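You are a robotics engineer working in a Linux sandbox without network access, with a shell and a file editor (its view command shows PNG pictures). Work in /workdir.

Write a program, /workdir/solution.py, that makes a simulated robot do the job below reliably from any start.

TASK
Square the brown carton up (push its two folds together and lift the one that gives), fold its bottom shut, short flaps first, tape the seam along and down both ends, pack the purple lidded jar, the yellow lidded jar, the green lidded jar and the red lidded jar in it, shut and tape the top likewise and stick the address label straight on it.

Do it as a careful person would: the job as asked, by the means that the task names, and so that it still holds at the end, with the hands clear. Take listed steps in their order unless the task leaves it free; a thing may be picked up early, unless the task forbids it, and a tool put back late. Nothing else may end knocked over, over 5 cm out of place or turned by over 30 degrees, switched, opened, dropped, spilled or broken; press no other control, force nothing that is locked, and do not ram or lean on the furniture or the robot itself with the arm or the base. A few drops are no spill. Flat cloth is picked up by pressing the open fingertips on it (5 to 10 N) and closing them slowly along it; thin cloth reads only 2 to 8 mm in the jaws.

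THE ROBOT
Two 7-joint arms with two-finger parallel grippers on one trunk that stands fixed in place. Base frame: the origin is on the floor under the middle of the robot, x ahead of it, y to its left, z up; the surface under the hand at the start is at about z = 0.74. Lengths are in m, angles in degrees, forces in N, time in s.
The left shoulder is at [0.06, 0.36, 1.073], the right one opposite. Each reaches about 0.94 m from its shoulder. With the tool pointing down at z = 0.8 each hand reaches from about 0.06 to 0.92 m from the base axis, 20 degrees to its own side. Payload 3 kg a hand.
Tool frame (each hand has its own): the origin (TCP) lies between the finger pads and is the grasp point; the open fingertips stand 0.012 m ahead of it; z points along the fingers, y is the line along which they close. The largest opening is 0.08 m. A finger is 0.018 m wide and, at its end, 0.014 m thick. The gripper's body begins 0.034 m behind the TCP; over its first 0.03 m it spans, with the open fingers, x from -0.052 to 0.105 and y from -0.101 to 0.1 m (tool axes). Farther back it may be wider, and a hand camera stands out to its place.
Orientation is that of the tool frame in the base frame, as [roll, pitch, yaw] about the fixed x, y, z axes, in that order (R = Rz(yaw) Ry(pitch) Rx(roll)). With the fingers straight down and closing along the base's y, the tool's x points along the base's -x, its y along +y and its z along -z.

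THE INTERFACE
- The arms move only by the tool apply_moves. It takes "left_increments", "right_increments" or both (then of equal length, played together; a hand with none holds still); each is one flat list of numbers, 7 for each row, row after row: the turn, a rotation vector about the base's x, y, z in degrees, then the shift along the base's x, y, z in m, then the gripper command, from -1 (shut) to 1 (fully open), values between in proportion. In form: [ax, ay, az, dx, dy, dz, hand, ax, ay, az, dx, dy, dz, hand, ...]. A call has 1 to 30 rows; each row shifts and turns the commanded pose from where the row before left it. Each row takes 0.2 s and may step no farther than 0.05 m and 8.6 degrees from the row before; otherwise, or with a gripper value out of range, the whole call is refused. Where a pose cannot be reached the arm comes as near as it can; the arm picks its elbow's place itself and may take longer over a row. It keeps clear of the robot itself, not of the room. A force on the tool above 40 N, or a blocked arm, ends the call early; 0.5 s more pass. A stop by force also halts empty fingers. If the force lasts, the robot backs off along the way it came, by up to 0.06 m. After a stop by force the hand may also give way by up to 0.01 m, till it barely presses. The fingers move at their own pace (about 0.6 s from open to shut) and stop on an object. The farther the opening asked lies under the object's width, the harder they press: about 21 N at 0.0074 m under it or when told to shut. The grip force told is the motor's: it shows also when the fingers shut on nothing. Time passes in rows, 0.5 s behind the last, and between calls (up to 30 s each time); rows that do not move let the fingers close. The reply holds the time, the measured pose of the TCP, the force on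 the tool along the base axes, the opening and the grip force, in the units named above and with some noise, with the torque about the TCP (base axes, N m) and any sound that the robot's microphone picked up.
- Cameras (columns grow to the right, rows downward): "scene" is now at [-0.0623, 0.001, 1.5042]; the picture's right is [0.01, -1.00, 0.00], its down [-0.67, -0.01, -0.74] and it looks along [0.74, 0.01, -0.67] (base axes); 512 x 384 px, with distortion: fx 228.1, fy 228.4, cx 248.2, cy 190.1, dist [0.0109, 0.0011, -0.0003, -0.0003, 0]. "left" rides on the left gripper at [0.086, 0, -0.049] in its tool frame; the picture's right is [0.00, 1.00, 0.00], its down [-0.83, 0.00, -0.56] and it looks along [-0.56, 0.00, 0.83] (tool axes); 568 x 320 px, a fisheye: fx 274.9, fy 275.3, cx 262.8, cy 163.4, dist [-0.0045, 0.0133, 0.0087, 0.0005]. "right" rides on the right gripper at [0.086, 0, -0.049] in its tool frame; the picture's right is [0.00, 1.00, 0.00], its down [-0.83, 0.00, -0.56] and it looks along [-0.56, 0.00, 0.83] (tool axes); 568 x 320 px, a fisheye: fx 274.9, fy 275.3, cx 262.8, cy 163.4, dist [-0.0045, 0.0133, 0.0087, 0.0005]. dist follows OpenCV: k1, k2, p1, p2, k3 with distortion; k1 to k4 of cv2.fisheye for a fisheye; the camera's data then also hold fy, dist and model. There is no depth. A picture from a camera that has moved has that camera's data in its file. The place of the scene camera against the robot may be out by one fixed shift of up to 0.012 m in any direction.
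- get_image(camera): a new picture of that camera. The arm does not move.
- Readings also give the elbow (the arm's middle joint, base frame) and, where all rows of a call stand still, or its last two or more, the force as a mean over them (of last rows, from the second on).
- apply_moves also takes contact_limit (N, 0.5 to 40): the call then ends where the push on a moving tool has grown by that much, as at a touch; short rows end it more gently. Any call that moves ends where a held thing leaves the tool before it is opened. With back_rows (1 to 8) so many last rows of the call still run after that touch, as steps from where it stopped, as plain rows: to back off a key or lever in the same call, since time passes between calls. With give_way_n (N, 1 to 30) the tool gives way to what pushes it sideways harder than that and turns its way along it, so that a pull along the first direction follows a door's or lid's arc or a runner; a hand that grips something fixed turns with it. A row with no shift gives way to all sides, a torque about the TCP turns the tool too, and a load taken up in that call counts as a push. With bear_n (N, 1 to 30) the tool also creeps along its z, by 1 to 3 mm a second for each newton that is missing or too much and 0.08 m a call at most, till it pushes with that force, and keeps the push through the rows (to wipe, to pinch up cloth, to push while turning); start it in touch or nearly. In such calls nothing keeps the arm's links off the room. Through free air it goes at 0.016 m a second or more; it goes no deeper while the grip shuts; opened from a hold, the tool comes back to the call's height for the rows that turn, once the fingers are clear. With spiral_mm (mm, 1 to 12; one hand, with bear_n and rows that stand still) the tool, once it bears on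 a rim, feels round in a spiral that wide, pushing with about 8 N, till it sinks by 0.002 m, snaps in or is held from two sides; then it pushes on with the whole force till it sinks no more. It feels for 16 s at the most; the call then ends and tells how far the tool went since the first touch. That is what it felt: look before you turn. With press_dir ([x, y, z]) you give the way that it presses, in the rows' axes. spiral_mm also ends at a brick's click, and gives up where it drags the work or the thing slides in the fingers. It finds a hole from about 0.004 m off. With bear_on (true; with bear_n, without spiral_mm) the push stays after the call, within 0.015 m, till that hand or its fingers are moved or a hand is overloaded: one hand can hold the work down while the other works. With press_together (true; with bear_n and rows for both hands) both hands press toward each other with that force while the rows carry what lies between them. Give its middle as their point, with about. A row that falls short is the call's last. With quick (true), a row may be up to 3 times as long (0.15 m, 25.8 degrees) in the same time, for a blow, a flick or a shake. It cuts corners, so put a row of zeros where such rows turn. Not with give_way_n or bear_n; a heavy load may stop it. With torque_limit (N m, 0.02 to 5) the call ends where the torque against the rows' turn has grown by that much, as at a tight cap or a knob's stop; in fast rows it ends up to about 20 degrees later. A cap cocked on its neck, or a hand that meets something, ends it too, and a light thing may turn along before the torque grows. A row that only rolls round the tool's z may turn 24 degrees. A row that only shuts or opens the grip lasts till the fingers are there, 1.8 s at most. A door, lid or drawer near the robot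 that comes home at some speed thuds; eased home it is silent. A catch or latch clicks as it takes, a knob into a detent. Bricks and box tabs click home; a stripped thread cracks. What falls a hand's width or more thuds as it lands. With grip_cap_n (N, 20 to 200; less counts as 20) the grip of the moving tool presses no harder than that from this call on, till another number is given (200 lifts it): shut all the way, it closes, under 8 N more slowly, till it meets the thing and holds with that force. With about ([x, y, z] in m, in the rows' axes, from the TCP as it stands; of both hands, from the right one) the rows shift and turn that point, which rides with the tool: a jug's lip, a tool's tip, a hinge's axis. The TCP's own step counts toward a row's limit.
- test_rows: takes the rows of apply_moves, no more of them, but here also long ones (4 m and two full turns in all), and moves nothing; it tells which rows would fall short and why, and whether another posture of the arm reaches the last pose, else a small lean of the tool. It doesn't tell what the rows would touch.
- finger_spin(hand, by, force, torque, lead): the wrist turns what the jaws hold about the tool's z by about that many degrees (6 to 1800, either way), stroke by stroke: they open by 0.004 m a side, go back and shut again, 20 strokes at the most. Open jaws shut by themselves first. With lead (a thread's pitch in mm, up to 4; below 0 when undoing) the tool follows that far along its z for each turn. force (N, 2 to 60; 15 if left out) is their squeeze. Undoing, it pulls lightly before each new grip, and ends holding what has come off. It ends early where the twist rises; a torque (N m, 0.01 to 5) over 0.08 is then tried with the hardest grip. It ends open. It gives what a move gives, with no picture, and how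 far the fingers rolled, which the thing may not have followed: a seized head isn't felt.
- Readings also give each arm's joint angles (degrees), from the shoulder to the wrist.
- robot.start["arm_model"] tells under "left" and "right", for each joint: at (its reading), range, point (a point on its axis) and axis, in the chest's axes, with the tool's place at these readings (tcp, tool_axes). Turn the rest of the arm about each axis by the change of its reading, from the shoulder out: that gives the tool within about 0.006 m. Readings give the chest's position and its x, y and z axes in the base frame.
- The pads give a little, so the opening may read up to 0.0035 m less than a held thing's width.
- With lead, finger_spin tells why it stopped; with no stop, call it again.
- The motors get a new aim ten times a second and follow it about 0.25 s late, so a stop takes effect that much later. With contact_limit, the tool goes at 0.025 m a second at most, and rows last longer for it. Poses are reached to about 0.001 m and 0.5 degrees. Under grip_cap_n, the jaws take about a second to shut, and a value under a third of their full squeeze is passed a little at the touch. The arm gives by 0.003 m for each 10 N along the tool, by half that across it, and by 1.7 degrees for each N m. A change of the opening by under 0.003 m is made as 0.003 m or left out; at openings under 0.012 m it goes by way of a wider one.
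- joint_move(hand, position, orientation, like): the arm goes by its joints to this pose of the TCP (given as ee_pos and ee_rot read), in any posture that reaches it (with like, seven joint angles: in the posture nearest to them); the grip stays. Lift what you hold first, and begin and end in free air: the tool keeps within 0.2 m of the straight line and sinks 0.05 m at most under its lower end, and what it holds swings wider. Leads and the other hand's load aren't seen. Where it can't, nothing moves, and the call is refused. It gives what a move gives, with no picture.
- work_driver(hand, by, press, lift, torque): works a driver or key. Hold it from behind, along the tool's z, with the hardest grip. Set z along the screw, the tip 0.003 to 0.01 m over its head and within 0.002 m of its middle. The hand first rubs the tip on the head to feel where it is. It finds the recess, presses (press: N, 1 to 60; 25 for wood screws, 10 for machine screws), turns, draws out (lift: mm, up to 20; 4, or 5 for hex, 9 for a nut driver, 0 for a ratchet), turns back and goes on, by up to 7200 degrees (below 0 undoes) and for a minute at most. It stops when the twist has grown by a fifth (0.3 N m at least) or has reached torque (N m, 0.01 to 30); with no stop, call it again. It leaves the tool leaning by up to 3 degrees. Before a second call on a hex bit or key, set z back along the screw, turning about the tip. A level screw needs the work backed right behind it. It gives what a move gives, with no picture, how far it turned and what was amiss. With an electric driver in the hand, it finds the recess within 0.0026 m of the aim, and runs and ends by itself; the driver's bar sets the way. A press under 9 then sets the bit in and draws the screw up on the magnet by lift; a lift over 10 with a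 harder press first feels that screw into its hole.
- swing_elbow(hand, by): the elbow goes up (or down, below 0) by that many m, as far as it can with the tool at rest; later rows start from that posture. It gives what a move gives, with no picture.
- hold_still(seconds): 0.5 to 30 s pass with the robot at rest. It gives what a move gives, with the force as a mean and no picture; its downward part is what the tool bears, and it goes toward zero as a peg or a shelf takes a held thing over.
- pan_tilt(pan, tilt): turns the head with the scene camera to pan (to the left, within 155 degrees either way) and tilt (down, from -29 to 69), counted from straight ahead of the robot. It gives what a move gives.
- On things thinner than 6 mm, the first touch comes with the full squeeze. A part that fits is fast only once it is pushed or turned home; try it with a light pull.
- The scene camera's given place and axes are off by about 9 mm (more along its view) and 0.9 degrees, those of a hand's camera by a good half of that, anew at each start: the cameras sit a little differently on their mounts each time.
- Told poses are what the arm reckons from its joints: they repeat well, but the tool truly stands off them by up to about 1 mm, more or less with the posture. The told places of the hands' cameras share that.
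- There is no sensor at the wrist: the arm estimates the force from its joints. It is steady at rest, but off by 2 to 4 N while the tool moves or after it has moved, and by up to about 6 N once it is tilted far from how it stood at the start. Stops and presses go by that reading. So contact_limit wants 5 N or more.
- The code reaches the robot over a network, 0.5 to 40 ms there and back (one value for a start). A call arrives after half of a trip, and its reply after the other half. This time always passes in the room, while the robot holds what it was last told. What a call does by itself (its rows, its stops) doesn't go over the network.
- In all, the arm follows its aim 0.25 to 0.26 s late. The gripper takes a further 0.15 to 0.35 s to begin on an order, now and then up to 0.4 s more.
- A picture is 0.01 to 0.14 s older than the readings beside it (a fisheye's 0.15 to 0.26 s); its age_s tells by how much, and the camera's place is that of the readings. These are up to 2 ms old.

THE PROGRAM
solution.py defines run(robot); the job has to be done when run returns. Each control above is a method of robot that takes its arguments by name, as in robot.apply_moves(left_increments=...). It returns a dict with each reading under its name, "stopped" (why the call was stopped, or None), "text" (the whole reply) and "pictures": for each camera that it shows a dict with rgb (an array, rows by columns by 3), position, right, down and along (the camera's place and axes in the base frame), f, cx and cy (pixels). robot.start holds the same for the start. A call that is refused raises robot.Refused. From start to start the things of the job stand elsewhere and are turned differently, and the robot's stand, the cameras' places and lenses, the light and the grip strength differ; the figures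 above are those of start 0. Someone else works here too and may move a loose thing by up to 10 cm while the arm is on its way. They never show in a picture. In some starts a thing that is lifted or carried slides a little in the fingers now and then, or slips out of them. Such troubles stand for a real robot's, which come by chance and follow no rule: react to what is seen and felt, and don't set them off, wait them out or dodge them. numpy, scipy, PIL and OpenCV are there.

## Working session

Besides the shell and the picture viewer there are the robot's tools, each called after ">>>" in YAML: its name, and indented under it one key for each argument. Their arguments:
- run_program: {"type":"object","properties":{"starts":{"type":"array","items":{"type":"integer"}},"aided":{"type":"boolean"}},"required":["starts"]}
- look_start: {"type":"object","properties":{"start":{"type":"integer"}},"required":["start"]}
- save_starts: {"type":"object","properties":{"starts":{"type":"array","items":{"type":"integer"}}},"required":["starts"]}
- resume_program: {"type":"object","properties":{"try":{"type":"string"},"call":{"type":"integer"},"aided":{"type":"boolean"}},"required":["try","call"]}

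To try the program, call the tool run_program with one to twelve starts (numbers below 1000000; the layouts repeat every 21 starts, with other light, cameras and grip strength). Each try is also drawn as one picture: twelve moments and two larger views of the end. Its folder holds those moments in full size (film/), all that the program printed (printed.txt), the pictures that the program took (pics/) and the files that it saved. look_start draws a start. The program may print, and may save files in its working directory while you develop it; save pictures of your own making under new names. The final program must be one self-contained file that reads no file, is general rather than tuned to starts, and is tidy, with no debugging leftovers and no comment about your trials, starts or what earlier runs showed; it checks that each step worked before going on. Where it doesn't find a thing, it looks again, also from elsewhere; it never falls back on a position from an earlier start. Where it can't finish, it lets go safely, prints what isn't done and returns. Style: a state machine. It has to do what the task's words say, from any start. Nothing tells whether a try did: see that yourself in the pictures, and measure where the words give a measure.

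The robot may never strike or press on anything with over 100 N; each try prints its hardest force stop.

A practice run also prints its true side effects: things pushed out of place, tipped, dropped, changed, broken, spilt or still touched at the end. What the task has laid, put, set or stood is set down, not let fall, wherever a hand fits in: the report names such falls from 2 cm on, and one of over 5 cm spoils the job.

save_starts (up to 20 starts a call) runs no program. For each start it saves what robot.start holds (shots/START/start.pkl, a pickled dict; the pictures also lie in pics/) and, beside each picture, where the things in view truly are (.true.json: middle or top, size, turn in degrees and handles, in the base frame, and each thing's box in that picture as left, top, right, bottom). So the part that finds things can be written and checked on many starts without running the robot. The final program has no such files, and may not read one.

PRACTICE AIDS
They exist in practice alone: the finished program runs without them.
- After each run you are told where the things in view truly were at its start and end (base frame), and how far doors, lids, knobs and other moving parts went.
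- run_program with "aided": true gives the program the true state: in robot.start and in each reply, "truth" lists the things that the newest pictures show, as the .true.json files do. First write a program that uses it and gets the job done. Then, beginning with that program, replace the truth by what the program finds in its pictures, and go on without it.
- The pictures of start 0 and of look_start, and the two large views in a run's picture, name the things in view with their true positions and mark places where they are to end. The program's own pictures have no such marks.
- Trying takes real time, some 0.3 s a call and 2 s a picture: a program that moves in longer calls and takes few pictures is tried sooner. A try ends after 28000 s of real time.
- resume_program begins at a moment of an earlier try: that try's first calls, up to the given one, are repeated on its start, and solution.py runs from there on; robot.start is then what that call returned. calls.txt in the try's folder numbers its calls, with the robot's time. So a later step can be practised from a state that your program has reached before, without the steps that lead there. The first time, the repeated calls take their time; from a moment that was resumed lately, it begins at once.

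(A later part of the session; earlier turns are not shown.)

```bash
cd /workdir; cat src/b_see.py
```

```text
# ---------------------------------------------------------------- pictures


HUES = {"purple": (295, 25), "yellow": (54, 8), "green": (125, 30), "red": (4, 10)}     # middle and spread


class View:
    """A hand camera's picture; `mount` is the shift and the turn by which the camera sits off its told place."""

    def __init__(self, picture, mount):
        self.rgb = np.ascontiguousarray(picture["rgb"])
        self.lens = np.array([[picture["f"], 0, picture["cx"]], [0, picture["fy"], picture["cy"]], [0, 0, 1]])
        self.bend = vec(*picture["dist"])
        axes = np.column_stack([picture[axis] for axis in ("right", "down", "along")])
        self.told = vec(*picture["position"]), Rotation.from_matrix(axes).as_matrix()
        self.remount(mount)

    def remount(self, mount):
        position, axes = self.told
        self.eye = position + axes @ mount[:3]
        self.axes = axes @ Rotation.from_rotvec(mount[3:]).as_matrix()

    def px(self, points):
        seen = (points - self.eye) @ self.axes
        aside = np.hypot(seen[..., 0], seen[..., 1]) + 1e-9
        angle = np.arctan2(aside, seen[..., 2])
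        scale = angle * np.polyval([*self.bend[::-1], 1], np.minimum(angle, 1.4) ** 2) / aside
        return seen[..., :2] * scale[..., None] * np.diag(self.lens)[:2] + self.lens[:2, 2]

    def on(self, pixels, z):
        """Where the rays through these pixels meet the level z."""
        plain = cv2.fisheye.undistortPoints(np.reshape(pixels, (-1, 1, 2)).astype(float), self.lens, self.bend)
        rays = np.column_stack([plain[:, 0], np.ones(len(plain))]) @ self.axes.T
        return self.eye + rays * (z - self.eye[2]) / rays[:, 2:]

    def sample(self, image, points, outside=0.0):
        return pick(image, self.px(points), outside)

    def shows(self, points):
        pixels = self.px(points)
        return ((pixels > 4) & (pixels < vec(*self.rgb.shape[1::-1]) - 5)).all(axis=-1)

    def ridges(self):
        """The picture's edges, thinned, as their clearness times the cosine and sine of twice their normal's angle."""
        lab = blurred(cv2.cvtColor(self.rgb.astype(np.float32) / 255, cv2.COLOR_RGB2Lab), 0.8)
        across, down = (cv2.Scharr(lab, -1, *order) / 32 for order in ((1, 0), (0, 1)))
        double = blurred(np.dstack([(across ** 2 - down ** 2).sum(axis=2), 2 * (across * down).sum(axis=2)]), 0.7)
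        power, angle = cv2.cartToPolar(double[..., 0], double[..., 1])
        normal = np.dstack([np.cos(angle / 2), np.sin(angle / 2)])
        pixels = np.dstack(np.meshgrid(*map(np.arange, power.shape[::-1])))
        crest = (power >= pick(power, pixels + normal)) & (power > pick(power, pixels - normal))
        return double * (crest / (power + max(1.5, 4 * np.median(power))))[..., None]

    @functools.lru_cache(8)
    def edges(self, width):
        spread = blurred(self.ridges, width) * (width * math.sqrt(2 * math.pi))
        return spread / np.maximum(1, np.linalg.norm(spread, axis=2, keepdims=True))

    @functools.lru_cache(8)
    def tint(self, colour):
        """How much each pixel is of this colour, from 0 to 1."""
        smooth = blurred(self.rgb.astype(np.float32) / 255, 1.0)
        hue, saturation, brightness = cv2.split(cv2.cvtColor(smooth, cv2.COLOR_RGB2HSV))
        if colour == "white":
            return np.clip(3 - saturation / 0.1, 0, 1) * (brightness > 0.5)
        middle, spread = HUES[colour]
        return np.exp(-0.5 * (((hue - middle + 180) % 360 - 180) / spread) ** 2) * np.clip(saturation / 0.12 - 1, 0, 1)

    def project(self, dashes):
        """The middles of short pieces of edge in the picture, and their normals."""
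        ends = self.px(dashes)
        along = ends[..., 1, :] - ends[..., 0, :]
        along /= np.linalg.norm(along, axis=-1, keepdims=True) + 1e-9
        return ends.mean(axis=-2), along[..., ::-1] * (-1, 1)

    def support(self, pixels, normals, width):
        """How clearly the picture has edges with these normals at these pixels, from -1 to 1."""
        found, x, y = pick(self.edges(width), pixels), normals[..., 0], normals[..., 1]
        return found[..., 0] * (x * x - y * y) + found[..., 1] * 2 * x * y


def pick(image, pixels, outside=0.0):
    table = np.reshape(pixels, (-1, pixels.shape[-2], 2)).astype(np.float32)
    values = cv2.remap(image, table, None, cv2.INTER_LINEAR, borderValue=(outside,) * 4)
    return values.reshape(pixels.shape[:-1] + image.shape[2:])


def blurred(image, width):
    return cv2.GaussianBlur(image, (0, 0), width)


def grid(corner, far_corner, pitch, z):
    x, y = (np.arange(a, b, pitch) for a, b in zip(corner, far_corner))
    return np.stack(np.broadcast_arrays(x[:, None], y[None, :], z), axis=-1)


def grain_matches(views, spots, reach):
    """Pairs of pixels that show the same spot of the table's grain, with how sharply each pair is fixed."""
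    half, plans, matches = 14, [], []
    for view in views:
        grey = np.log(view.rgb.astype(np.float32).sum(axis=2) + 10)
        plan = view.sample(grey, spots, np.nan)
        plan[np.linalg.norm(spots - view.eye, axis=2) > 0.55] = np.nan
        plans.append(blurred(plan, 0.8) - cv2.blur(np.nan_to_num(plan), (11, 11)))
    wide, pitch = half + reach, spots[1, 0, 0] - spots[0, 0, 0]
    for a, b in itertools.combinations(range(len(views)), 2):
        for i, j in itertools.product(*(range(wide, size - wide, half) for size in spots.shape[:2])):
            patch = plans[a][i - half:i + half, j - half:j + half]
            around = plans[b][i - wide:i + wide, j - wide:j + wide]
            if np.isnan(patch).any() or np.isnan(around).any():
                continue
            likeness = cv2.matchTemplate(around, patch, cv2.TM_CCOEFF_NORMED)
            m, n = np.unravel_index(likeness[1:-1, 1:-1].argmax(), (2 * reach - 1,) * 2)
            peak = likeness[m:m + 3, n:n + 3].astype(float)
            slope = vec(peak[2, 1] - peak[0, 1], peak[1, 2] - peak[1, 0]) / 2
            mixed = (peak[2, 0] + peak[0, 2] - peak[0, 0] - peak[2, 2]) / 4
            curve = np.array([[2 * peak[1, 1] - peak[0, 1] - peak[2, 1], mixed],
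                              [mixed, 2 * peak[1, 1] - peak[1, 0] - peak[1, 2]]])
            sharpness, ways = np.linalg.eigh(curve)
            if peak[1, 1] < 0.6 or peak[1, 1] < peak.max() or sharpness[0] <= 0:
                continue
            shift = vec(m, n) + 1 - reach + np.linalg.solve(curve + 0.005 * np.eye(2), slope)
            weight = (ways * np.sqrt(np.maximum(sharpness - 0.02, 0))).T
            matches.append((a, b, views[a].px(spots[i, j]), views[b].px(spots[i, j] + pitch * vec(*shift, 0)), weight))
    return [np.array(column) for column in zip(*matches)]


def find_mount(views, spots):
    """The camera's mount that makes its pictures of the table agree."""
    mount = np.zeros(6)
    for reach, tolerances in ((12, (0.002, 0.0008, 0.0003)), (4, (0.0002,))):
        first, second, here, there, weights = grain_matches(views, spots, reach)

        def misfit(trial):
            apart = np.zeros((len(weights), 3))
            for k, view in enumerate(views):
                view.remount(trial)
                for which, pixels, sign in ((first == k, here, 1), (second == k, there, -1)):
                    if which.any():
                        apart[which] += sign * view.on(pixels[which], TABLE)
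            return np.einsum("nij,nj->ni", weights, apart[:, :2]).ravel()

        for tolerance in tolerances:
            mount = least_squares(misfit, mount, loss="cauchy", f_scale=tolerance, x_scale=[1, 1, 1, 3, 3, 3]).x
        errors = np.abs(misfit(mount)).reshape(-1, 2).max(axis=1)
    return mount, errors


# ---------------------------------------------------------------- shapes


def dashed(corners, pitch=0.01):
    """Short pieces of edge along a line through the corners."""
    pieces = []
    for a, b in zip(corners, corners[1:]):
        count = max(1, round(float(np.linalg.norm(b - a)) / pitch + 0.01))
        shares = (np.arange(count)[:, None] + vec(0.4, 0.6)) / count
        pieces.append(a + shares[..., None] * (b - a))
    return np.concatenate(pieces)


def ring(middle, radius, count):
    angles = (np.arange(count)[:, None] + vec(0.4, 0.6)) * 2 * math.pi / count
    return middle + radius * np.stack([np.cos(angles), np.sin(angles), 0 * angles], axis=-1)


def oblong(half_x, half_y, z, pitch=0.01):
    return dashed([vec(i * half_x, j * half_y, z) for i, j in ((1, 1), (-1, 1), (-1, -1), (1, -1), (1, 1))], pitch)


class Shape:
    """A thing's edges; they depend on its x, y and yaw and on further values, each known to within its `leeway`."""
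    leeway = (0.02, 0.02, 10)

    def __init__(self, outline=None, colour=None, spots=None):
        self.outline, self.colour, self.spots = outline, colour, spots

    def dashes(self, values):
        return self.outline @ rot(Z, values[2]).T + level(values, 0)

    def unhidden(self, values, view):
        return np.ones(len(self.outline), bool)

    def visible(self, values, view):
        return view.shows(self.dashes(values)[:, 0]) & self.unhidden(values, view)

    def coloured(self, values, views, shifts=np.zeros((1, 3))):
        """How well the thing's colour shows where it should, from 0 to 1."""
        if self.colour is None:
            return np.ones(len(shifts))
        spots = self.spots @ rot(Z, values[2]).T + level(values, 0) + shifts[:, None]
        return np.max([view.sample(view.tint(self.colour), spots).mean(axis=1) for view in views], axis=0)

    def score(self, values, views):
        dashes = self.dashes(values)
        found = np.concatenate([view.support(*view.project(dashes), 1.2)[self.visible(values, view)] for view in views])
        least = 0.8 * max(self.unhidden(values, view).sum() for view in views)
        return found.sum() / max(len(found), least) * min(1.0, 1.5 * self.coloured(values, views)[0])

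    def search(self, values, views, reach, swing, pitch=0.004, turn=2.0, width=4.0):
        """The best of a lattice of places and headings around `values`."""
        steps = np.arange(-round(reach / pitch), round(reach / pitch) + 1) * pitch
        shifts = vec(*[(x, y, 0) for x in steps for y in steps])
        masks = [np.flatnonzero(self.unhidden(values, view)) for view in views]
        thin = 1 + sum(map(len, masks)) // 250
        best, best_values = -np.inf, None
        for more in np.arange(-round(swing / turn), round(swing / turn) + 1) * turn:
            trial = np.array(values, float)
            trial[2] += more
            dashes = self.dashes(trial)
            total = sum(view.support(*view.project(dashes[mask[::thin]] + shifts[:, None, None]), width).sum(axis=1)
                        for view, mask in zip(views, masks)) * self.coloured(trial, views, shifts)
            if total.max() > best:
                trial[:2] += shifts[total.argmax(), :2]
                best, best_values = total.max(), trial
        return best_values

    def sweep(self, values, views, index, choices, trust=1.0):
        """The best of these choices for one value, judged by the edges that it moves; `trust` favours small changes."""
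        step = np.eye(len(values))[index]
        moved = np.abs(self.dashes(values + step) - self.dashes(values)).max(axis=(1, 2)) > 5e-4

        def merit(trial):
            dashes = self.dashes(trial)[moved]
            found = np.concatenate([view.support(*view.project(dashes), 2.5)[self.visible(trial, view)[moved]]
                                    for view in views])
            weight = trust if abs(trial[index] - values[index]) < 15 else 1.0
            return max(0.1, (found - 0.15).sum()) * weight * self.coloured(trial, views)[0] ** 2

        return max((values + step * (choice - values[index]) for choice in choices), key=merit)

    def settle(self, values, views, windows=(4, 3, 2.2, 1.6, 1.2, 1.0, 1.0)):
        """Draws the shape onto the nearest edges in the pictures."""
        start, leeway = np.array(values, float), vec(*self.leeway)
        values, offsets = start.copy(), np.arange(-10, 10.1, 0.5)
        for window in windows:
            masks = [self.visible(values, view) for view in views]
            nudged = np.array([self.dashes(values + 0.01 * step) for step in [0 * leeway, *np.diag(leeway)]])
            slopes, profiles = [], []
            for view, mask in zip(views, masks):
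                if mask.any():
                    pixels, normals = view.project(nudged[:, mask])
                    slopes.append(((pixels[1:] - pixels[0]) * normals[0]).sum(axis=2).T / 0.01)
                    across = pixels[0, :, None] + offsets[:, None] * normals[0, :, None]
                    profiles.append(np.maximum(0, view.support(across, normals[0, :, None], 0.8)) ** 2)
            if not slopes:
                break
            slopes, profiles, change = np.concatenate(slopes), np.concatenate(profiles), 0 * leeway
            for _ in range(4):
                near = profiles * np.exp(-0.5 * ((offsets - (slopes @ change)[:, None]) / window) ** 2)
                mass = near.sum(axis=1) + 1e-9
                weighed = slopes.T * mass / (mass + 1)
                change = np.linalg.solve(weighed @ slopes + 30 * np.eye(len(leeway)),
                                         weighed @ (near @ offsets / mass) + 30 * (start - values) / leeway)
            values += change * leeway
        return values


class Cardboard(Shape):
    """The carton's twelve plates."""
    LENGTH, WIDTH = 0.19, 0.14

    def tube(self, corner, upper, lower):
        """Middles, axes and half sizes of the plates; x runs along the long walls and z along the tube."""
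        side, plates = heading(corner), []
        walls = ((side * self.WIDTH / 2, Y), (-side * self.WIDTH / 2, -Y),
                 (-X * self.LENGTH / 2, heading(corner + 90)), (X * self.LENGTH / 2, heading(corner - 90)))
        for k, (middle, outward) in enumerate(walls):
            middle, along = middle + outward * CARD / 2, vec(-outward[1], outward[0], 0)
            length, inset = (self.LENGTH, 0.0) if k < 2 else (self.WIDTH, CARD)
            plates.append((middle, (along, Z, outward), (length / 2, WALL / 2, CARD / 2)))
            for end, angle in ((Z, upper[k]), (-Z, lower)):
                way, normal = cosd(angle) * end - sind(angle) * outward, cosd(angle) * outward + sind(angle) * end
                plates.append((middle + (WALL / 2 - inset) * end + FLAP / 2 * way, (along, way, normal),
                               (length / 2 - CARD, FLAP / 2, CARD / 2)))
        return [np.array(part) for part in zip(*plates)]

    def locate(self, start, views, least):
        """Looks near `start` first, and farther off unless the carton is plainly there."""
        found = []
        for lattice in ((0.024, 8), (0.15, 39, 0.006, 3.0, 6.0)):
            values = self.unfold(self.settle(self.search(start, views, *lattice), views), views)
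            found.append((self.score(values, views), values))
            note("card", values, found[-1][0])
            if found[-1][0] > least and np.linalg.norm((values - start)[:2]) < 0.02 and abs(values[2] - start[2]) < 7:
                break
        score, values = max(found, key=lambda pair: pair[0])
        return values if score > least else None

    def dashes(self, values):
        middles, axes, halves = self.plates(values)
        if self.outline is None:
            self.outline = [np.concatenate([oblong(x, y, z, 0.014), oblong(x, y, -z, 0.014)]) for x, y, z in halves]
        return np.concatenate([own @ turn + middle for own, turn, middle in zip(self.outline, axes, middles)])

    def unhidden(self, values, view):
        points = self.dashes(values).mean(axis=1)
        middles, axes, halves = self.plates(values)
        eye = np.einsum("pij,pj->pi", axes, view.eye - middles)[:, None]
        rays = np.einsum("pij,nj->pni", axes, points - view.eye) + 1e-12
        faces = (np.array([halves, -halves])[:, :, None] * vec(0.99, 0.99, 0.9) - eye) / rays
        enters, leaves = faces.min(axis=0).max(axis=2), faces.max(axis=0).min(axis=2)
        return ~((enters < leaves) & (enters < 0.998)).any(axis=0)


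class FlatShape(Cardboard):
    """Values: x, y, yaw and the angle by which the carton has opened."""
    leeway = (0.02, 0.02, 10, 10)

    def unfold(self, values, views):
        return self.settle(self.sweep(values, views, 3, range(1, 120, 2)), views)

    def plates(self, values):
        middles, axes, halves = self.tube(values[3], (0, 0, 0, 0), 0)
        turn = np.array([-Y, Z, -X]) @ rot(Z, values[2]).T
        return (middles + heading(values[3]) * self.WIDTH / 2) @ turn + level(values, TABLE + CARD), axes @ turn, halves


class StandingShape(Cardboard):
    """Values: x, y, yaw, skew and the angles of the upper flaps."""
    leeway = (0.02, 0.02, 10, 5, 30, 30, 30, 30)

    def __init__(self, upright):
        super().__init__()
        self.upright = upright

    def unfold(self, values, views):
        """The long flaps' angles, and the short ones' unless the long ones hold them down."""
        for index in range(4, 8):
            if index >= 6 and min(values[4:6]) > FOLDED:
                values[index] = 88
            else:
                values = self.sweep(values, views, index, range(-100, 71, 2), 1.6)
        return self.settle(values, views)

    def plates(self, values):
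        middles, axes, halves = self.tube(90 + values[3], values[4:], 90 if self.upright else 0)
        turn = rot(Z, values[2]).T
        height = TABLE + WALL / 2 + (CARD / 2 if self.upright else FLAP)
        return middles @ turn + level(values, height), axes @ turn, halves


class TapedShape(StandingShape):
    """The flaps are shut, and the tape hides the seam."""
    leeway = (0.02, 0.02, 10, 5, 0.01, 0.01, 0.01, 0.01)

    def unfold(self, values, views):
        return values

    def unhidden(self, values, view):
        aside = (self.dashes(values).mean(axis=1) - level(values, 0)) @ heading(values[2] + 90)
        return super().unhidden(values, view) & (np.abs(aside) > 0.01)


def lid_shape(colour, top):
    return Shape(ring(top * Z, LID_RADIUS, 24), colour, ring(top * Z, 0.6 * LID_RADIUS, 8)[:, 0])


def label_shape(z):
    return Shape(oblong(LABEL_LENGTH / 2, LABEL_WIDTH / 2, z), "white", oblong(0.048, 0.03, z, 0.03)[:, 0])


def gun_shapes():
    """The roll of tape alone and the whole gun, both about the roll's middle."""
    top = TABLE + 0.055
    roll = np.concatenate([ring(top * Z, 0.054, 32), ring(top * Z, 0.037, 24)])
    hub = ring(top * Z, 0.027, 8)[:, 0]
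    handle = oblong(0.061, 0.011, top - 0.013, 0.007) + vec(-0.0915, -0.017, 0) - GUN_ROLL
    roller = ring(level(GUN_ROLLER - GUN_ROLL, top) + 0.0015 * Y, 0.0115, 10)
    grip = oblong(0.02, 0.003, top - 0.01)[:, 0] + vec(-0.06, -0.017, 0) - GUN_ROLL
    return Shape(roll, "red", hub), Shape(np.concatenate([roll, handle, roller]), "red", np.concatenate([hub, grip]))


class Eyes:
    """Finds the things in the hand cameras' pictures; each finder returns None where it sees none."""

    def __init__(self, arms):
        self.arms = arms
        self.mount = {h: np.zeros(6) for h in HANDS}
        self.latest = []

    def shoot(self, *hands):
        self.arms.wait(0.5)
        self.latest = [View(self.arms.call("get_image", camera=h)["pictures"][h], self.mount[h]) for h in hands]
        return self.latest

    def calibrate(self, hand, views):
        """Learns from views of the table how the camera truly sits."""
        middle = np.mean([view.eye[1] for view in views])
        self.mount[hand], errors = find_mount(views, grid((0.55, middle - 0.3), (0.95, middle + 0.3), 0.0015, TABLE))
        return np.sum(errors < 0.0003) > 200

    @staticmethod
    def table_edge(views):
        spots = grid((0.45, -0.5), (0.7, 0.5), 0.001, TABLE)[:, ::10]
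        steps = 0
        for view in views:
            lab = view.sample(cv2.cvtColor(view.rgb.astype(np.float32) / 255, cv2.COLOR_RGB2Lab), spots, np.nan)
            steps += np.nansum(np.minimum(np.linalg.norm(lab[4:] - lab[:-4], axis=2), 20), axis=1)
        return float(spots[2 + np.argmax(steps), 0, 0])

    @staticmethod
    def flat(views, guess):
        shape, start = FlatShape(), vec(*guess.middle[:2], guess.yaw, guess.angle)
        values = shape.locate(start, views, 0.3)
        return None if values is None else Flat(values, values[2], values[3])

    @staticmethod
    def carton(views, guess):
        shape = (TapedShape if guess.shut else StandingShape)(guess.upright)
        values = shape.locate(vec(*guess.lid[:2], guess.yaw, guess.skew, *(guess.flaps[flap] for flap in FLAPS)), views, 0.3)
        if values is None:
            return None
        return Carton(values, values[2], guess.upright, values[3], dict(zip(FLAPS, values[4:])), guess.shut)

    @staticmethod
    def taped(views, carton, strip, facing):
        """The share of a line on the carton that lies under tape, which is redder than the card beside it."""
        line, leads = np.linspace(*strip, 16), []
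        for view in views:
            if (view.eye - line[0]) @ facing > 0.03:
                redness = np.log((view.rgb[..., 0] + 5.0) / (view.rgb[..., 2] + 5.0)).astype(np.float32)
                rows = view.sample(blurred(redness, 1.5), line + vec(-0.05, -0.008, 0.008, 0.05)[:, None, None] * carton.v)
                leads.append(rows[1:3].min(axis=0) - rows[[0, 3]].mean(axis=0))
        note("tape", 0, np.max(leads, axis=0))
        return np.mean(np.max(leads, axis=0) > 0.2)

    @staticmethod
    def jar(views, colour, guess, reach, floors=(BOARD_TOP, TABLE)):
        """The middle of a standing jar's lid."""
        found = []
        for top in np.add(floors, JAR_HEIGHT):
            shape = lid_shape(colour, top)
            values = shape.settle(shape.search(level(guess, 0), views, reach, 0), views)
            found.append((shape.score(values, views), top, values))
        score, top, values = max(found, key=lambda item: item[:2])
        note("jar", values, [f[0] for f in found], shape.coloured(values, views))
        return level(values, top) if score > 0.35 else None

    def in_carton(self, views, colour, carton):
        """Whether the jar stands in the carton; one camera at least can see it there."""
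        lids = (self.jar([view], colour, carton.lid, 0.08, (TABLE + 2 * CARD,)) for view in views)
        return any(lid is not None and carton.contains(lid) for lid in lids)

    @staticmethod
    def gun(views, guess, reach):
        """The middle and the heading of the tape gun, lying with its roll upward."""
        roll, whole = gun_shapes()
        values = roll.settle(roll.search(level(guess, 0), views, reach, 0), views)
        values = whole.settle(whole.sweep(values, views, 2, range(-180, 180, 2)), views)
        note("gun", values, whole.score(values, views), whole.coloured(values, views))
        if whole.score(values, views) < 0.35:
            return None
        return level(values, 0) - rot(Z, values[2]) @ GUN_ROLL, values[2]

    @staticmethod
    def handle_seated(view):
        """A gun that sits right in the fingers has its handle close before the lens."""
        covered = (view.rgb.max(axis=2) < 50) | (view.tint("red") > 0.5)
        note("seat", 0, [covered.mean(), np.mean(view.rgb.max(axis=2) < 50)])
        return covered.mean() > 0.35

    @staticmethod
    def label(views, guess, yaw, reach, swing):
        shape = label_shape(guess[2])
        values = shape.settle(shape.search(vec(*guess[:2], yaw), views, reach, swing, turn=4.0), views)
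        note("label", values, shape.score(values, views), shape.coloured(values, views))
        return (level(values, guess[2]), values[2]) if shape.score(values, views) > 0.45 else None


def note(*a):
    pass
```

```bash
cd /workdir; sed -n 1,400p src/c_job.py
```

```text
# ---------------------------------------------------------------- the job

# Where the carton stands, bottom up and upright, to have both ends of its seam in reach of the tape gun:
# its middle's distance from the table's front edge, its y and the seam's heading.
WORK_SPOT = {False: (0.103, -0.064, -6.0), True: (0.09, -0.075, -4.0)}
OVERHEAD = 1.05         # the TCP clears all things at this height
SQUARE = 72.0           # walls that rest at this angle are pushed square by their flaps
GUN_DROOP = 16.0        # the gun sags in the fingers by this angle when it is lifted

ROLLER_PUSH = 7.5
AT_WALL = HALF_LENGTH + CARD / 2 + ROLLER_RADIUS    # where the roller touches an end wall
JAR_PINCH = 0.013       # the fingers take this much of a lid, so that the hand stays above the carton's rim
JAR_PLACES = dict(zip(JARS, ((-0.04, -0.031), (-0.04, 0.031), (0.033, -0.031), (0.033, 0.031))))

LABEL_PINCH = 0.014
LABEL_PLACE = (-0.004, -0.028)

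SURVEY = ((0.52, 0.3, 1.03, 0), (0.62, 0.24, 0.93, 70), (0.56, 0.33, 0.88, 0), (0.62, 0.42, 0.93, -70),
          (0.6, 0.2, 1.03, -20))

LABEL_POSTURE = (-50, 57, 58, 108, -135, 25, 10)
PINCH_POSTURE = (65, 54, -7, 116, -118, 80, 84)
CLASP_POSTURE = {"left": (10, 52, 12, 86, 61, 62, -130), "right": (-11, 33, 21, 121, 90, 43, -148)}
PLAIN_POSTURE = {"left": (-20, 15, 0, 110, 0, 55, -20), "right": (10, 15, 0, 110, 0, 55, 10)}

Load = collections.namedtuple("Load", "name hand width origin")


class Job:
    """The state machine: each state is a method that does one step and names the next state."""

    def __init__(self, robot):
        self.arms = Arms(robot)
        self.eyes = Eyes(self.arms)
        self.state, self.visits = "survey", collections.Counter()
        self.edge = self.flat = self.carton = None
        self.gun_home = self.load = self.jar_foot = None
        self.jut = self.hanging = 0.0
        self.gun_astray = self.taped = self.labelled = False
        self.packed = []

    def work(self):
        while self.state != "done":
            try:
                self.state = self.step()
            except Setback as trouble:
                print(f"Setback in {self.state}: {trouble}")
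                self.state = "done" if self.state == "give_up" else "recover"

    def step(self):
        stage = (self.state, self.carton is not None and self.carton.upright, len(self.packed))
        self.visits[stage] += 1
        if self.visits[stage] > (25 if self.state == "take_stock" else 6):
            return "give_up"
        return getattr(self, self.state)()

    def recover(self):
        """Goes on with what a hand still holds, or else clears the hands and looks at how things stand."""
        arms, load = self.arms, self.load
        arms.wait(1)
        if load is None or not arms.holds(load.hand, load.width):
            self.load = None
            self.withdraw()
            return "take_stock" if self.carton else "size_up" if self.edge else "survey"
        with contextlib.suppress(Setback):
            arms.move(load.hand, arms.shifted(load.hand, 0.12 * Z), step=0.015)
        if load.name in JARS:
            arms.go(left=(vec(0.6, 0.25, 0.98),), step=0.025)
            self.hover("right")
            return "put_jar"
        if load.name == "carton":
            return "stand_carton"
        u, v = self.carton.locate(arms.aim["right"][0])
        if v > -0.2:
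            arms.go(right=self.nose_down(self.carton.at(max(u, -0.14), -0.2, 0), 0.19), step=0.025)
        return "return_gun"

    def withdraw(self):
        arms = self.arms
        arms.both(lambda h: [(None, None, min(OPEN, opening(arms.gap(h) + 0.012)))] * 4)
        for hand in HANDS:
            position, tool = arms.aim[hand]
            clear = position - 0.04 * tool[:, 2]
            if position[2] < OVERHEAD - 0.03:
                with contextlib.suppress(Setback):      # a stretched arm rises as far as it can
                    arms.move(hand, [(clear,), (level(clear, OVERHEAD),)], step=0.02)
        for hand in HANDS:
            arms.swing(hand, vec(0.52, SIDE[hand] * 0.3, OVERHEAD), DOWN, PLAIN_POSTURE[hand])

    def give_up(self):
        upright = self.carton is not None and self.carton.upright
        steps = {"squaring the carton up": self.carton is not None,
                 "shutting and taping the bottom": upright or self.taped,
                 **{f"packing the {colour} jar": colour in self.packed for colour in JARS},
                 "shutting and taping the top": upright and self.taped,
                 "putting the tape gun back": not self.gun_astray,
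                 "sticking the label on straight": self.labelled}
        print("Not done: " + "; ".join(step for step, done in steps.items() if not done))
        if self.load:
            hand, (position, tool) = self.load.hand, self.load.origin
            self.arms.move(hand, [(position + 0.15 * Z, tool), (position + 0.02 * Z,)], step=0.02)
            self.set_down(position)
        self.withdraw()
        return "done"

    # ---- holding

    def grasp(self, name, hand, width):
        """Shuts the hand on a thing and lifts it a little, to see that it holds."""
        arms = self.arms
        arms.set_grip(hand, SHUT)
        if not arms.holds(hand, width):
            raise Setback(f"the {name} is not between the fingers")
        self.load = Load(name, hand, width, arms.aim[hand])
        arms.move(hand, arms.shifted(hand, 0.03 * Z), step=0.01)

    def set_down(self, place):
        """Lowers the load till it is there or stands on something, and lets it go."""
        _, hand, width, _ = self.load
        self.arms.move(hand, (place,), step=0.004, contact_limit=12)
        self.load = None
        self.arms.set_grip(hand, opening(min(0.06, width + 0.026)))

    # ---- looking

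    def survey(self):
        """Shows each hand's camera its side of the table from several sides, to learn how it truly sits."""
        arms, views = self.arms, {h: [] for h in HANDS}
        for x, y, z, turn in SURVEY:
            arms.both(lambda h: (vec(x, SIDE[h] * y - 0.03, z), rot(Z, SIDE[h] * turn) @ DOWN, OPEN))
            for view, hand in zip(self.eyes.shoot(*HANDS), HANDS):
                views[hand].append(view)
        if not all(self.eyes.calibrate(hand, views[hand]) for hand in HANDS):
            raise Setback("the pictures of the table do not agree")
        self.edge = self.eyes.table_edge(views["left"] + views["right"])
        self.flat = Flat(vec(self.edge + 0.17, 0.01, 0), 0.0)
        return "size_up"

    def find(self, name, finder, *viewpoints):
        """Looks from one viewpoint after the other, each the poses of one or both hands, till the thing is seen."""
        arms = self.arms
        for poses in viewpoints:
            arms.go(**{h: [(level(arms.aim[h][0], max(position[2], arms.aim[h][0][2])),), (position, tool, OPEN)]
                       for h, (position, tool) in poses.items()})
            found = finder(self.eyes.shoot(*poses))
            if found is not None:
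                return found
        raise Setback(f"the {name} is not to be seen")

    def size_up(self):
        """Looks at the lying carton and names the step that is due."""
        guess = self.flat
        self.flat = flat = self.find(
            "flat carton", lambda views: self.eyes.flat(views, guess),
            *({h: (guess.at(-0.04, SIDE[h] * 0.13 - 0.06, z), leaning(heading(SIDE[h] * turn), 0)) for h in HANDS}
              for z, turn in ((0.97, 110), (1.08, 130))))
        off = np.abs(flat.middle - self.at_edge().middle)
        if flat.angle < 14:
            return "square_up" if off.max() < 0.013 and abs(flat.yaw) < 5 else "draw_near"
        return "pinch_flap" if off[0] < 0.025 and off[1] < 0.06 and abs(flat.yaw) < 12 else "draw_near"

    def hover(self, *hands):
        """Raises the hands beside the standing carton, their cameras toward it, and finds it."""
        for _ in range(3):
            guess = self.carton
            self.carton = self.find(
                "carton", lambda views: self.eyes.carton(views, guess),
                *({h: (guess.at(-0.03, SIDE[h] * aside, z), leaning(SIDE[h] * guess.v, lean)) for h in hands}
                  for aside, z, lean in ((0.09, 0.14, 5), (0.14, 0.22, 0))))
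            if np.linalg.norm(self.carton.lid - guess.lid) < 0.03:
                break
        return self.carton

    def take_stock(self):
        """Looks at the standing carton and names the step that is due."""
        carton = self.hover(*HANDS)
        long, short = ([carton.flaps[flap] for flap in pair.values()] for pair in (LONG_FLAP, SHORT_FLAP))
        if self.gun_astray:
            return "take_gun"
        if self.taped:
            return "fetch_label" if carton.upright else "turn_over"
        if carton.shut:
            return "check_tape"
        if carton.upright and len(self.packed) < len(JARS):
            if max(long + short) > SPLAYED:
                return "splay_long" if max(long) > SPLAYED else "splay_short"
            self.packed = [colour for colour in JARS if self.eyes.in_carton(self.eyes.latest, colour, carton)]
            if len(self.packed) < len(JARS):
                return "take_jar"
        if min(long) > FOLDED:
            return "hold_shut"
        if min(short) > FOLDED:
            return "fold_long"
        if max(long) > SPLAYED:
            return "splay_long"
        return "raise_short" if min(short) < -FOLDED else "fold_short"

    def expect(self, flaps, angle):
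        self.carton.flaps.update(dict.fromkeys(flaps.values(), angle))
        return "take_stock"

    # ---- squaring up

    def at_edge(self, angle=2.0):
        return Flat(vec(self.edge + 0.06, 0, 0), 0.0, angle)

    def on_work_spot(self, upright):
        inset, y, yaw = WORK_SPOT[upright]
        return Carton(vec(self.edge + inset, y, 0), yaw, upright)

    def draw_near(self):
        """Slides the lying carton square to the table's edge, till its bottom flaps overhang it."""
        arms, flat, goal = self.arms, self.flat, self.at_edge(self.flat.angle)
        angle = flat.angle if flat.angle > 45 else 2.0
        spot, top = (-0.01, -0.015 - 0.07 * cosd(angle)), TABLE + 2 * CARD + 0.14 * sind(angle) + TIP
        arms.go(left=(vec(0.6, 0.25, 0.97),),
                right=[(flat.at(*spot, top + 0.1), flat.turn @ DOWN, OPEN), (flat.at(*spot, top + 0.011),)])
        arms.go(right=(flat.at(*spot, top - 0.006),), step=0.005)
        arms.go(right=(goal.at(*spot, top - 0.006), DOWN), step=0.015, turn=3)
        self.flat = goal
        return "size_up"

    def square_up(self):
        """Pushes the two folds together and lifts the right one, which gives."""
        arms, flat = self.arms, self.flat

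        def left_tip(lean, squeeze):
            tool = flat.turn @ rot(X, -lean) @ DOWN
            return flat.at(0, 0.1237 - squeeze, TABLE - 0.0002) - tool @ vec(0, FINGER_THICK, TIP), tool

        def right_tip(angle, squeeze):
            height = TABLE + TIP + 0.0013 + 0.14 * (sind(angle) - 0.035)
            return flat.at(0, -0.109 - 0.14 * cosd(angle) + squeeze, height), flat.turn @ DOWN

        arms.go(left=(flat.at(0, 0.125, 0.8), flat.turn @ DOWN, SHUT),
                right=(flat.at(0, -0.265, 0.8), flat.turn @ DOWN, SHUT))
        for left, right, step in ((0.762, 0.762, 0.02), (0.7545, 0.7545, 0.003), (0.7515, 0.7533, 0.001)):
            arms.go(left=(flat.at(0, 0.12, left),), right=(flat.at(0, -0.26, right),), step=step)
        squeeze = 0.0
        for _ in range(12):
            arms.go(left=left_tip(0, squeeze), right=right_tip(2, squeeze), step=0.004)
            push = (arms.force("left") - arms.force("right")) @ flat.turn[:, 1] / 2
            if push > 26:
                break
            squeeze += min(0.005, (29 - push) / 4000)
        for angle, lean, share in ((6, 0, 1), (12, 0, 1), (20, 0, 0.8), (30, 12, 0.5), (42, 19, 0.4), (55, 24, 0.35)):
            arms.go(left=left_tip(lean, squeeze * share), right=right_tip(angle, squeeze * share), step=0.005, turn=2)
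        arms.wait(3)
        arms.go(right=[right_tip(angle, 0) for angle in (50, 40, 30, 22)], step=0.01)
        arms.go(left=arms.shifted("left", flat.turn @ vec(0, 0.02, 0.01)),
                right=arms.shifted("right", flat.turn @ vec(0, -0.03, 0)))
        flat.angle = 22.0
        return "size_up"

    def pinch_flap(self):
        """Takes the carton by its lowest flap, where that overhangs the table."""
        arms, flat = self.arms, self.flat
        pinch, back = flat.at(-0.1055, -0.015, TABLE + CARD / 2), -flat.turn[:, 0]
        arms.go(left=(vec(0.45, 0.1, 0.95), DOWN, opening(0.016)), right=(flat.at(-0.05, -0.28, 0.95), DOWN))
        arms.swing("left", pinch + 0.06 * back + 0.03 * Z, flat.turn @ frame(X, Y), PINCH_POSTURE)
        arms.go(left=(pinch + 0.04 * back,))
        arms.go(left=(pinch,), step=0.015)
        arms.set_grip("left", SHUT)
        if not arms.holds("left", CARD):
            raise Setback("the flap is not between the fingers")
        return "crease" if flat.angle < SQUARE else "upend"

    def crease(self):
        """Bends the walls past square and holds them there, so that they stay square."""
        arms, flat = self.arms, self.flat

        def on_wall(angle):
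            if angle < 90:
                return (flat.at(-0.02, -0.112 - 0.14 * cosd(angle), 0.754 + max(0.0, 0.14 * sind(angle) - 0.025)),)
            return (flat.at(-0.02, -0.110 - 0.11 * cosd(angle), 0.754 + 0.11 * sind(angle) + (angle - 90) / 20000),)

        arms.go(right=[(flat.at(-0.02, -0.27, 0.92), flat.turn @ DOWN, SHUT), (flat.at(-0.02, -0.26, 0.775),)])
        arms.go(right=[on_wall(angle) for angle in (20, 30, 42, 55, 70, 85, 100, 112, 125, 132)], step=0.015)
        arms.wait(25)
        arms.go(right=[on_wall(angle) for angle in (120, 100, 80, 70)], step=0.03)
        flat.angle = 86.0
        flat.angle = self.find("opened carton", lambda views: self.eyes.flat(views, flat),
                               *({"right": (flat.at(-0.04, y, z), leaning(heading(-110), 0))}
                                 for y, z in ((-0.16, 1.05), (-0.25, 1.0)))).angle
        return "crease" if flat.angle < SQUARE else "upend"

    def upend(self):
        """Swings the carton up, till it hangs from the flap."""
        arms, flat = self.arms, self.flat
        pinch, tool = arms.aim["left"]
        ahead, across = flat.turn[:, 0], flat.turn[:, 1]
        arms.go(right=(vec(0.55, -0.44, 1.0), DOWN))
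        self.grasp("carton", "left", CARD)
        arms.go(left=[(pinch + 0.06 * sind(a) * ahead + (0.04 + 0.226 * sind(a)) * Z, rot(across, a) @ tool)
                      for a in range(0, 91, 15)])
        return "stand_carton"

    def stand_carton(self):
        """Stands the carton, bottom up, on the work spot."""
        carton = self.on_work_spot(upright=False)
        place = carton.at(0.007, -HALF_WIDTH, 0.0572)
        self.arms.go(left=(place + 0.04 * Z, frame(-Z, -carton.u)))
        self.arms.go(left=(place + 0.015 * Z,), step=0.01)
        self.carton = carton
        self.set_down(place)
        return "take_stock"

    # ---- flaps

    def press_flaps(self, flaps, angles, radius, face, lean, grip, step=0.015):
        """Takes both hands' fingertips along with their flaps; a pair gives left's and right's value."""
        self.arms.both(lambda h: [self.carton.on_flap(flaps[h], of(h, a), radius, face, of(h, lean)) + (grip,)
                                  for a in angles], step=step)

    def over_flaps(self, goal_of, grip):
        """Brings both hands over their goals beside the flaps, well apart on the way, and lowers them."""
        carton = self.carton

        def path(hand):
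            position, tool = goal_of(hand)
            above = level(position, carton.lid[2] + 0.11)
            away = level(position - carton.lid, 0)
            wide = above + max(0.0, 0.125 - np.linalg.norm(away)) * unit(away)
            return [(wide, tool, grip), (above,)]

        self.arms.both(path)
        self.arms.both(goal_of, step=0.02)

    def bend_out(self, flaps, lean, last_lean, farthest):
        carton = self.carton
        self.over_flaps(lambda h: carton.on_flap(flaps[h], max(0, carton.flaps[flaps[h]]), 0.055, -1, of(h, lean), 0.005), SHUT)
        for angle, share in ((-20, 0.25), (-45, 0.75), (-70, 1), (-90, 1)):
            self.press_flaps(flaps, (angle + 10, angle), 0.052, -1, between(lean, last_lean, share), SHUT)
        self.press_flaps(flaps, [between((-90, -90), farthest, 0.5), farthest], 0.052, -1, last_lean, SHUT)
        self.arms.wait(8)
        self.press_flaps(flaps, (-90, -70, -45), 0.052, -1, last_lean, SHUT, step=0.02)

    def splay_long(self):
        """Bends the long flaps outward, out of the way of the short ones and of the hand that packs."""
        upright = self.carton.upright
        self.bend_out(LONG_FLAP, (20, 20), (0, 0), (-118, -118) if upright else (-90, -90))
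        return self.expect(LONG_FLAP, -70 if upright else -52)

    def splay_short(self):
        self.bend_out(SHORT_FLAP, (26, 8), (22, 0), (-125, -102))
        return self.expect(SHORT_FLAP, -65)

    def beside(self, flap, lean):
        """Where a finger can come down outside a splayed flap without meeting it."""
        position, tool = self.carton.at_rim(flap, -78, 0.036, lean)
        return position + (0.012 + 0.036 * sind(max(lean, 0))) * self.carton.hinge(flap)[1], tool

    def catch(self, flap, lean, last_lean):
        """The path on which a finger comes from outside against a splayed flap's edge and raises it."""
        return [self.carton.at_rim(flap, angle, lap, between(lean, last_lean, share))
                for angle, lap, share in ((-78, 0.036, 0), (-66, 0.034, 0), (-55, 0.031, 0.15), (-42, 0.027, 0.4),
                                          (-30, 0.023, 0.7), (-15, 0.018, 1))]

    def raise_short(self):
        lean = (20, -14)
        self.over_flaps(lambda h: self.beside(SHORT_FLAP[h], of(h, lean)), SHUT)
        self.arms.both(lambda h: self.catch(SHORT_FLAP[h], of(h, lean), of(h, (24, 4))), step=0.01)
        self.press_flaps(SHORT_FLAP, (0, 20), 0.052, 1, (27, 7), SHUT, step=0.01)
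        self.press_flaps(SHORT_FLAP, (35, 50), 0.052, 1, (34, 10), SHUT, step=0.01)
        self.arms.wait(3)
        self.press_flaps(SHORT_FLAP, (30, 10, -10), 0.055, 1, (28, 6), SHUT)
        return self.expect(SHORT_FLAP, 6)

    def fold_short(self):
        """Open fingers, held square, also push the carton square; the hands lean out to keep the wrists apart."""
        grip = opening(0.06)
        self.over_flaps(lambda h: self.carton.on_flap(SHORT_FLAP[h], min(0, self.carton.flaps[SHORT_FLAP[h]]),
                                                      0.057, 1, of(h, (22, 1)), 0.012), grip)
        for angles, radius, lean in (((10, 20, 33), 0.052, (28, 8)), ((45, 58, 70), 0.05, (37, 13)),
                                     ((82,), 0.048, (39, 15)), ((92, 100), 0.045, (40, 16))):
            self.press_flaps(SHORT_FLAP, angles, radius, 1, lean, grip, step=0.01)
        self.arms.wait(8)
        self.press_flaps(SHORT_FLAP, (75, 50), 0.05, 1, (38, 13), grip, step=0.02)
        return self.expect(SHORT_FLAP, 55)

    def fold_one(self, hand, most_lean):
        arms, carton, flap = self.arms, self.carton, LONG_FLAP[hand]
        start, tool = self.beside(flap, 14)
        arms.move(hand, (level(start, carton.lid[2] + 0.08), tool, SHUT))
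        arms.move(hand, (start,), step=0.02)
        arms.move(hand, self.catch(flap, 14, 14), step=0.01)
        for angle, radius, share in ((0, 0.055, 0.4), (24, 0.05, 0.6), (36, 0.05, 0.72), (50, 0.048, 0.86),
                                     (65, 0.046, 1), (80, 0.045, 1), (90, 0.045, 1)):
            arms.move(hand, carton.on_flap(flap, angle, radius, 1, share * most_lean), step=0.008)

    def fold_long(self):
        """One hand holds both short flaps down while the other folds a long one onto them."""
        arms, carton = self.arms, self.carton
        tool = leaning(-carton.v, 3)
        arms.go(left=(carton.at(0, 0.16, 0.12),), right=(carton.at(0, -0.052, 0.08), tool, OPEN))
        arms.go(right=(carton.at(0, -0.052, 0.001),), step=0.008)
        self.fold_one("left", 38)
        arms.go(right=(carton.at(0, -0.072, 0.07),))
```

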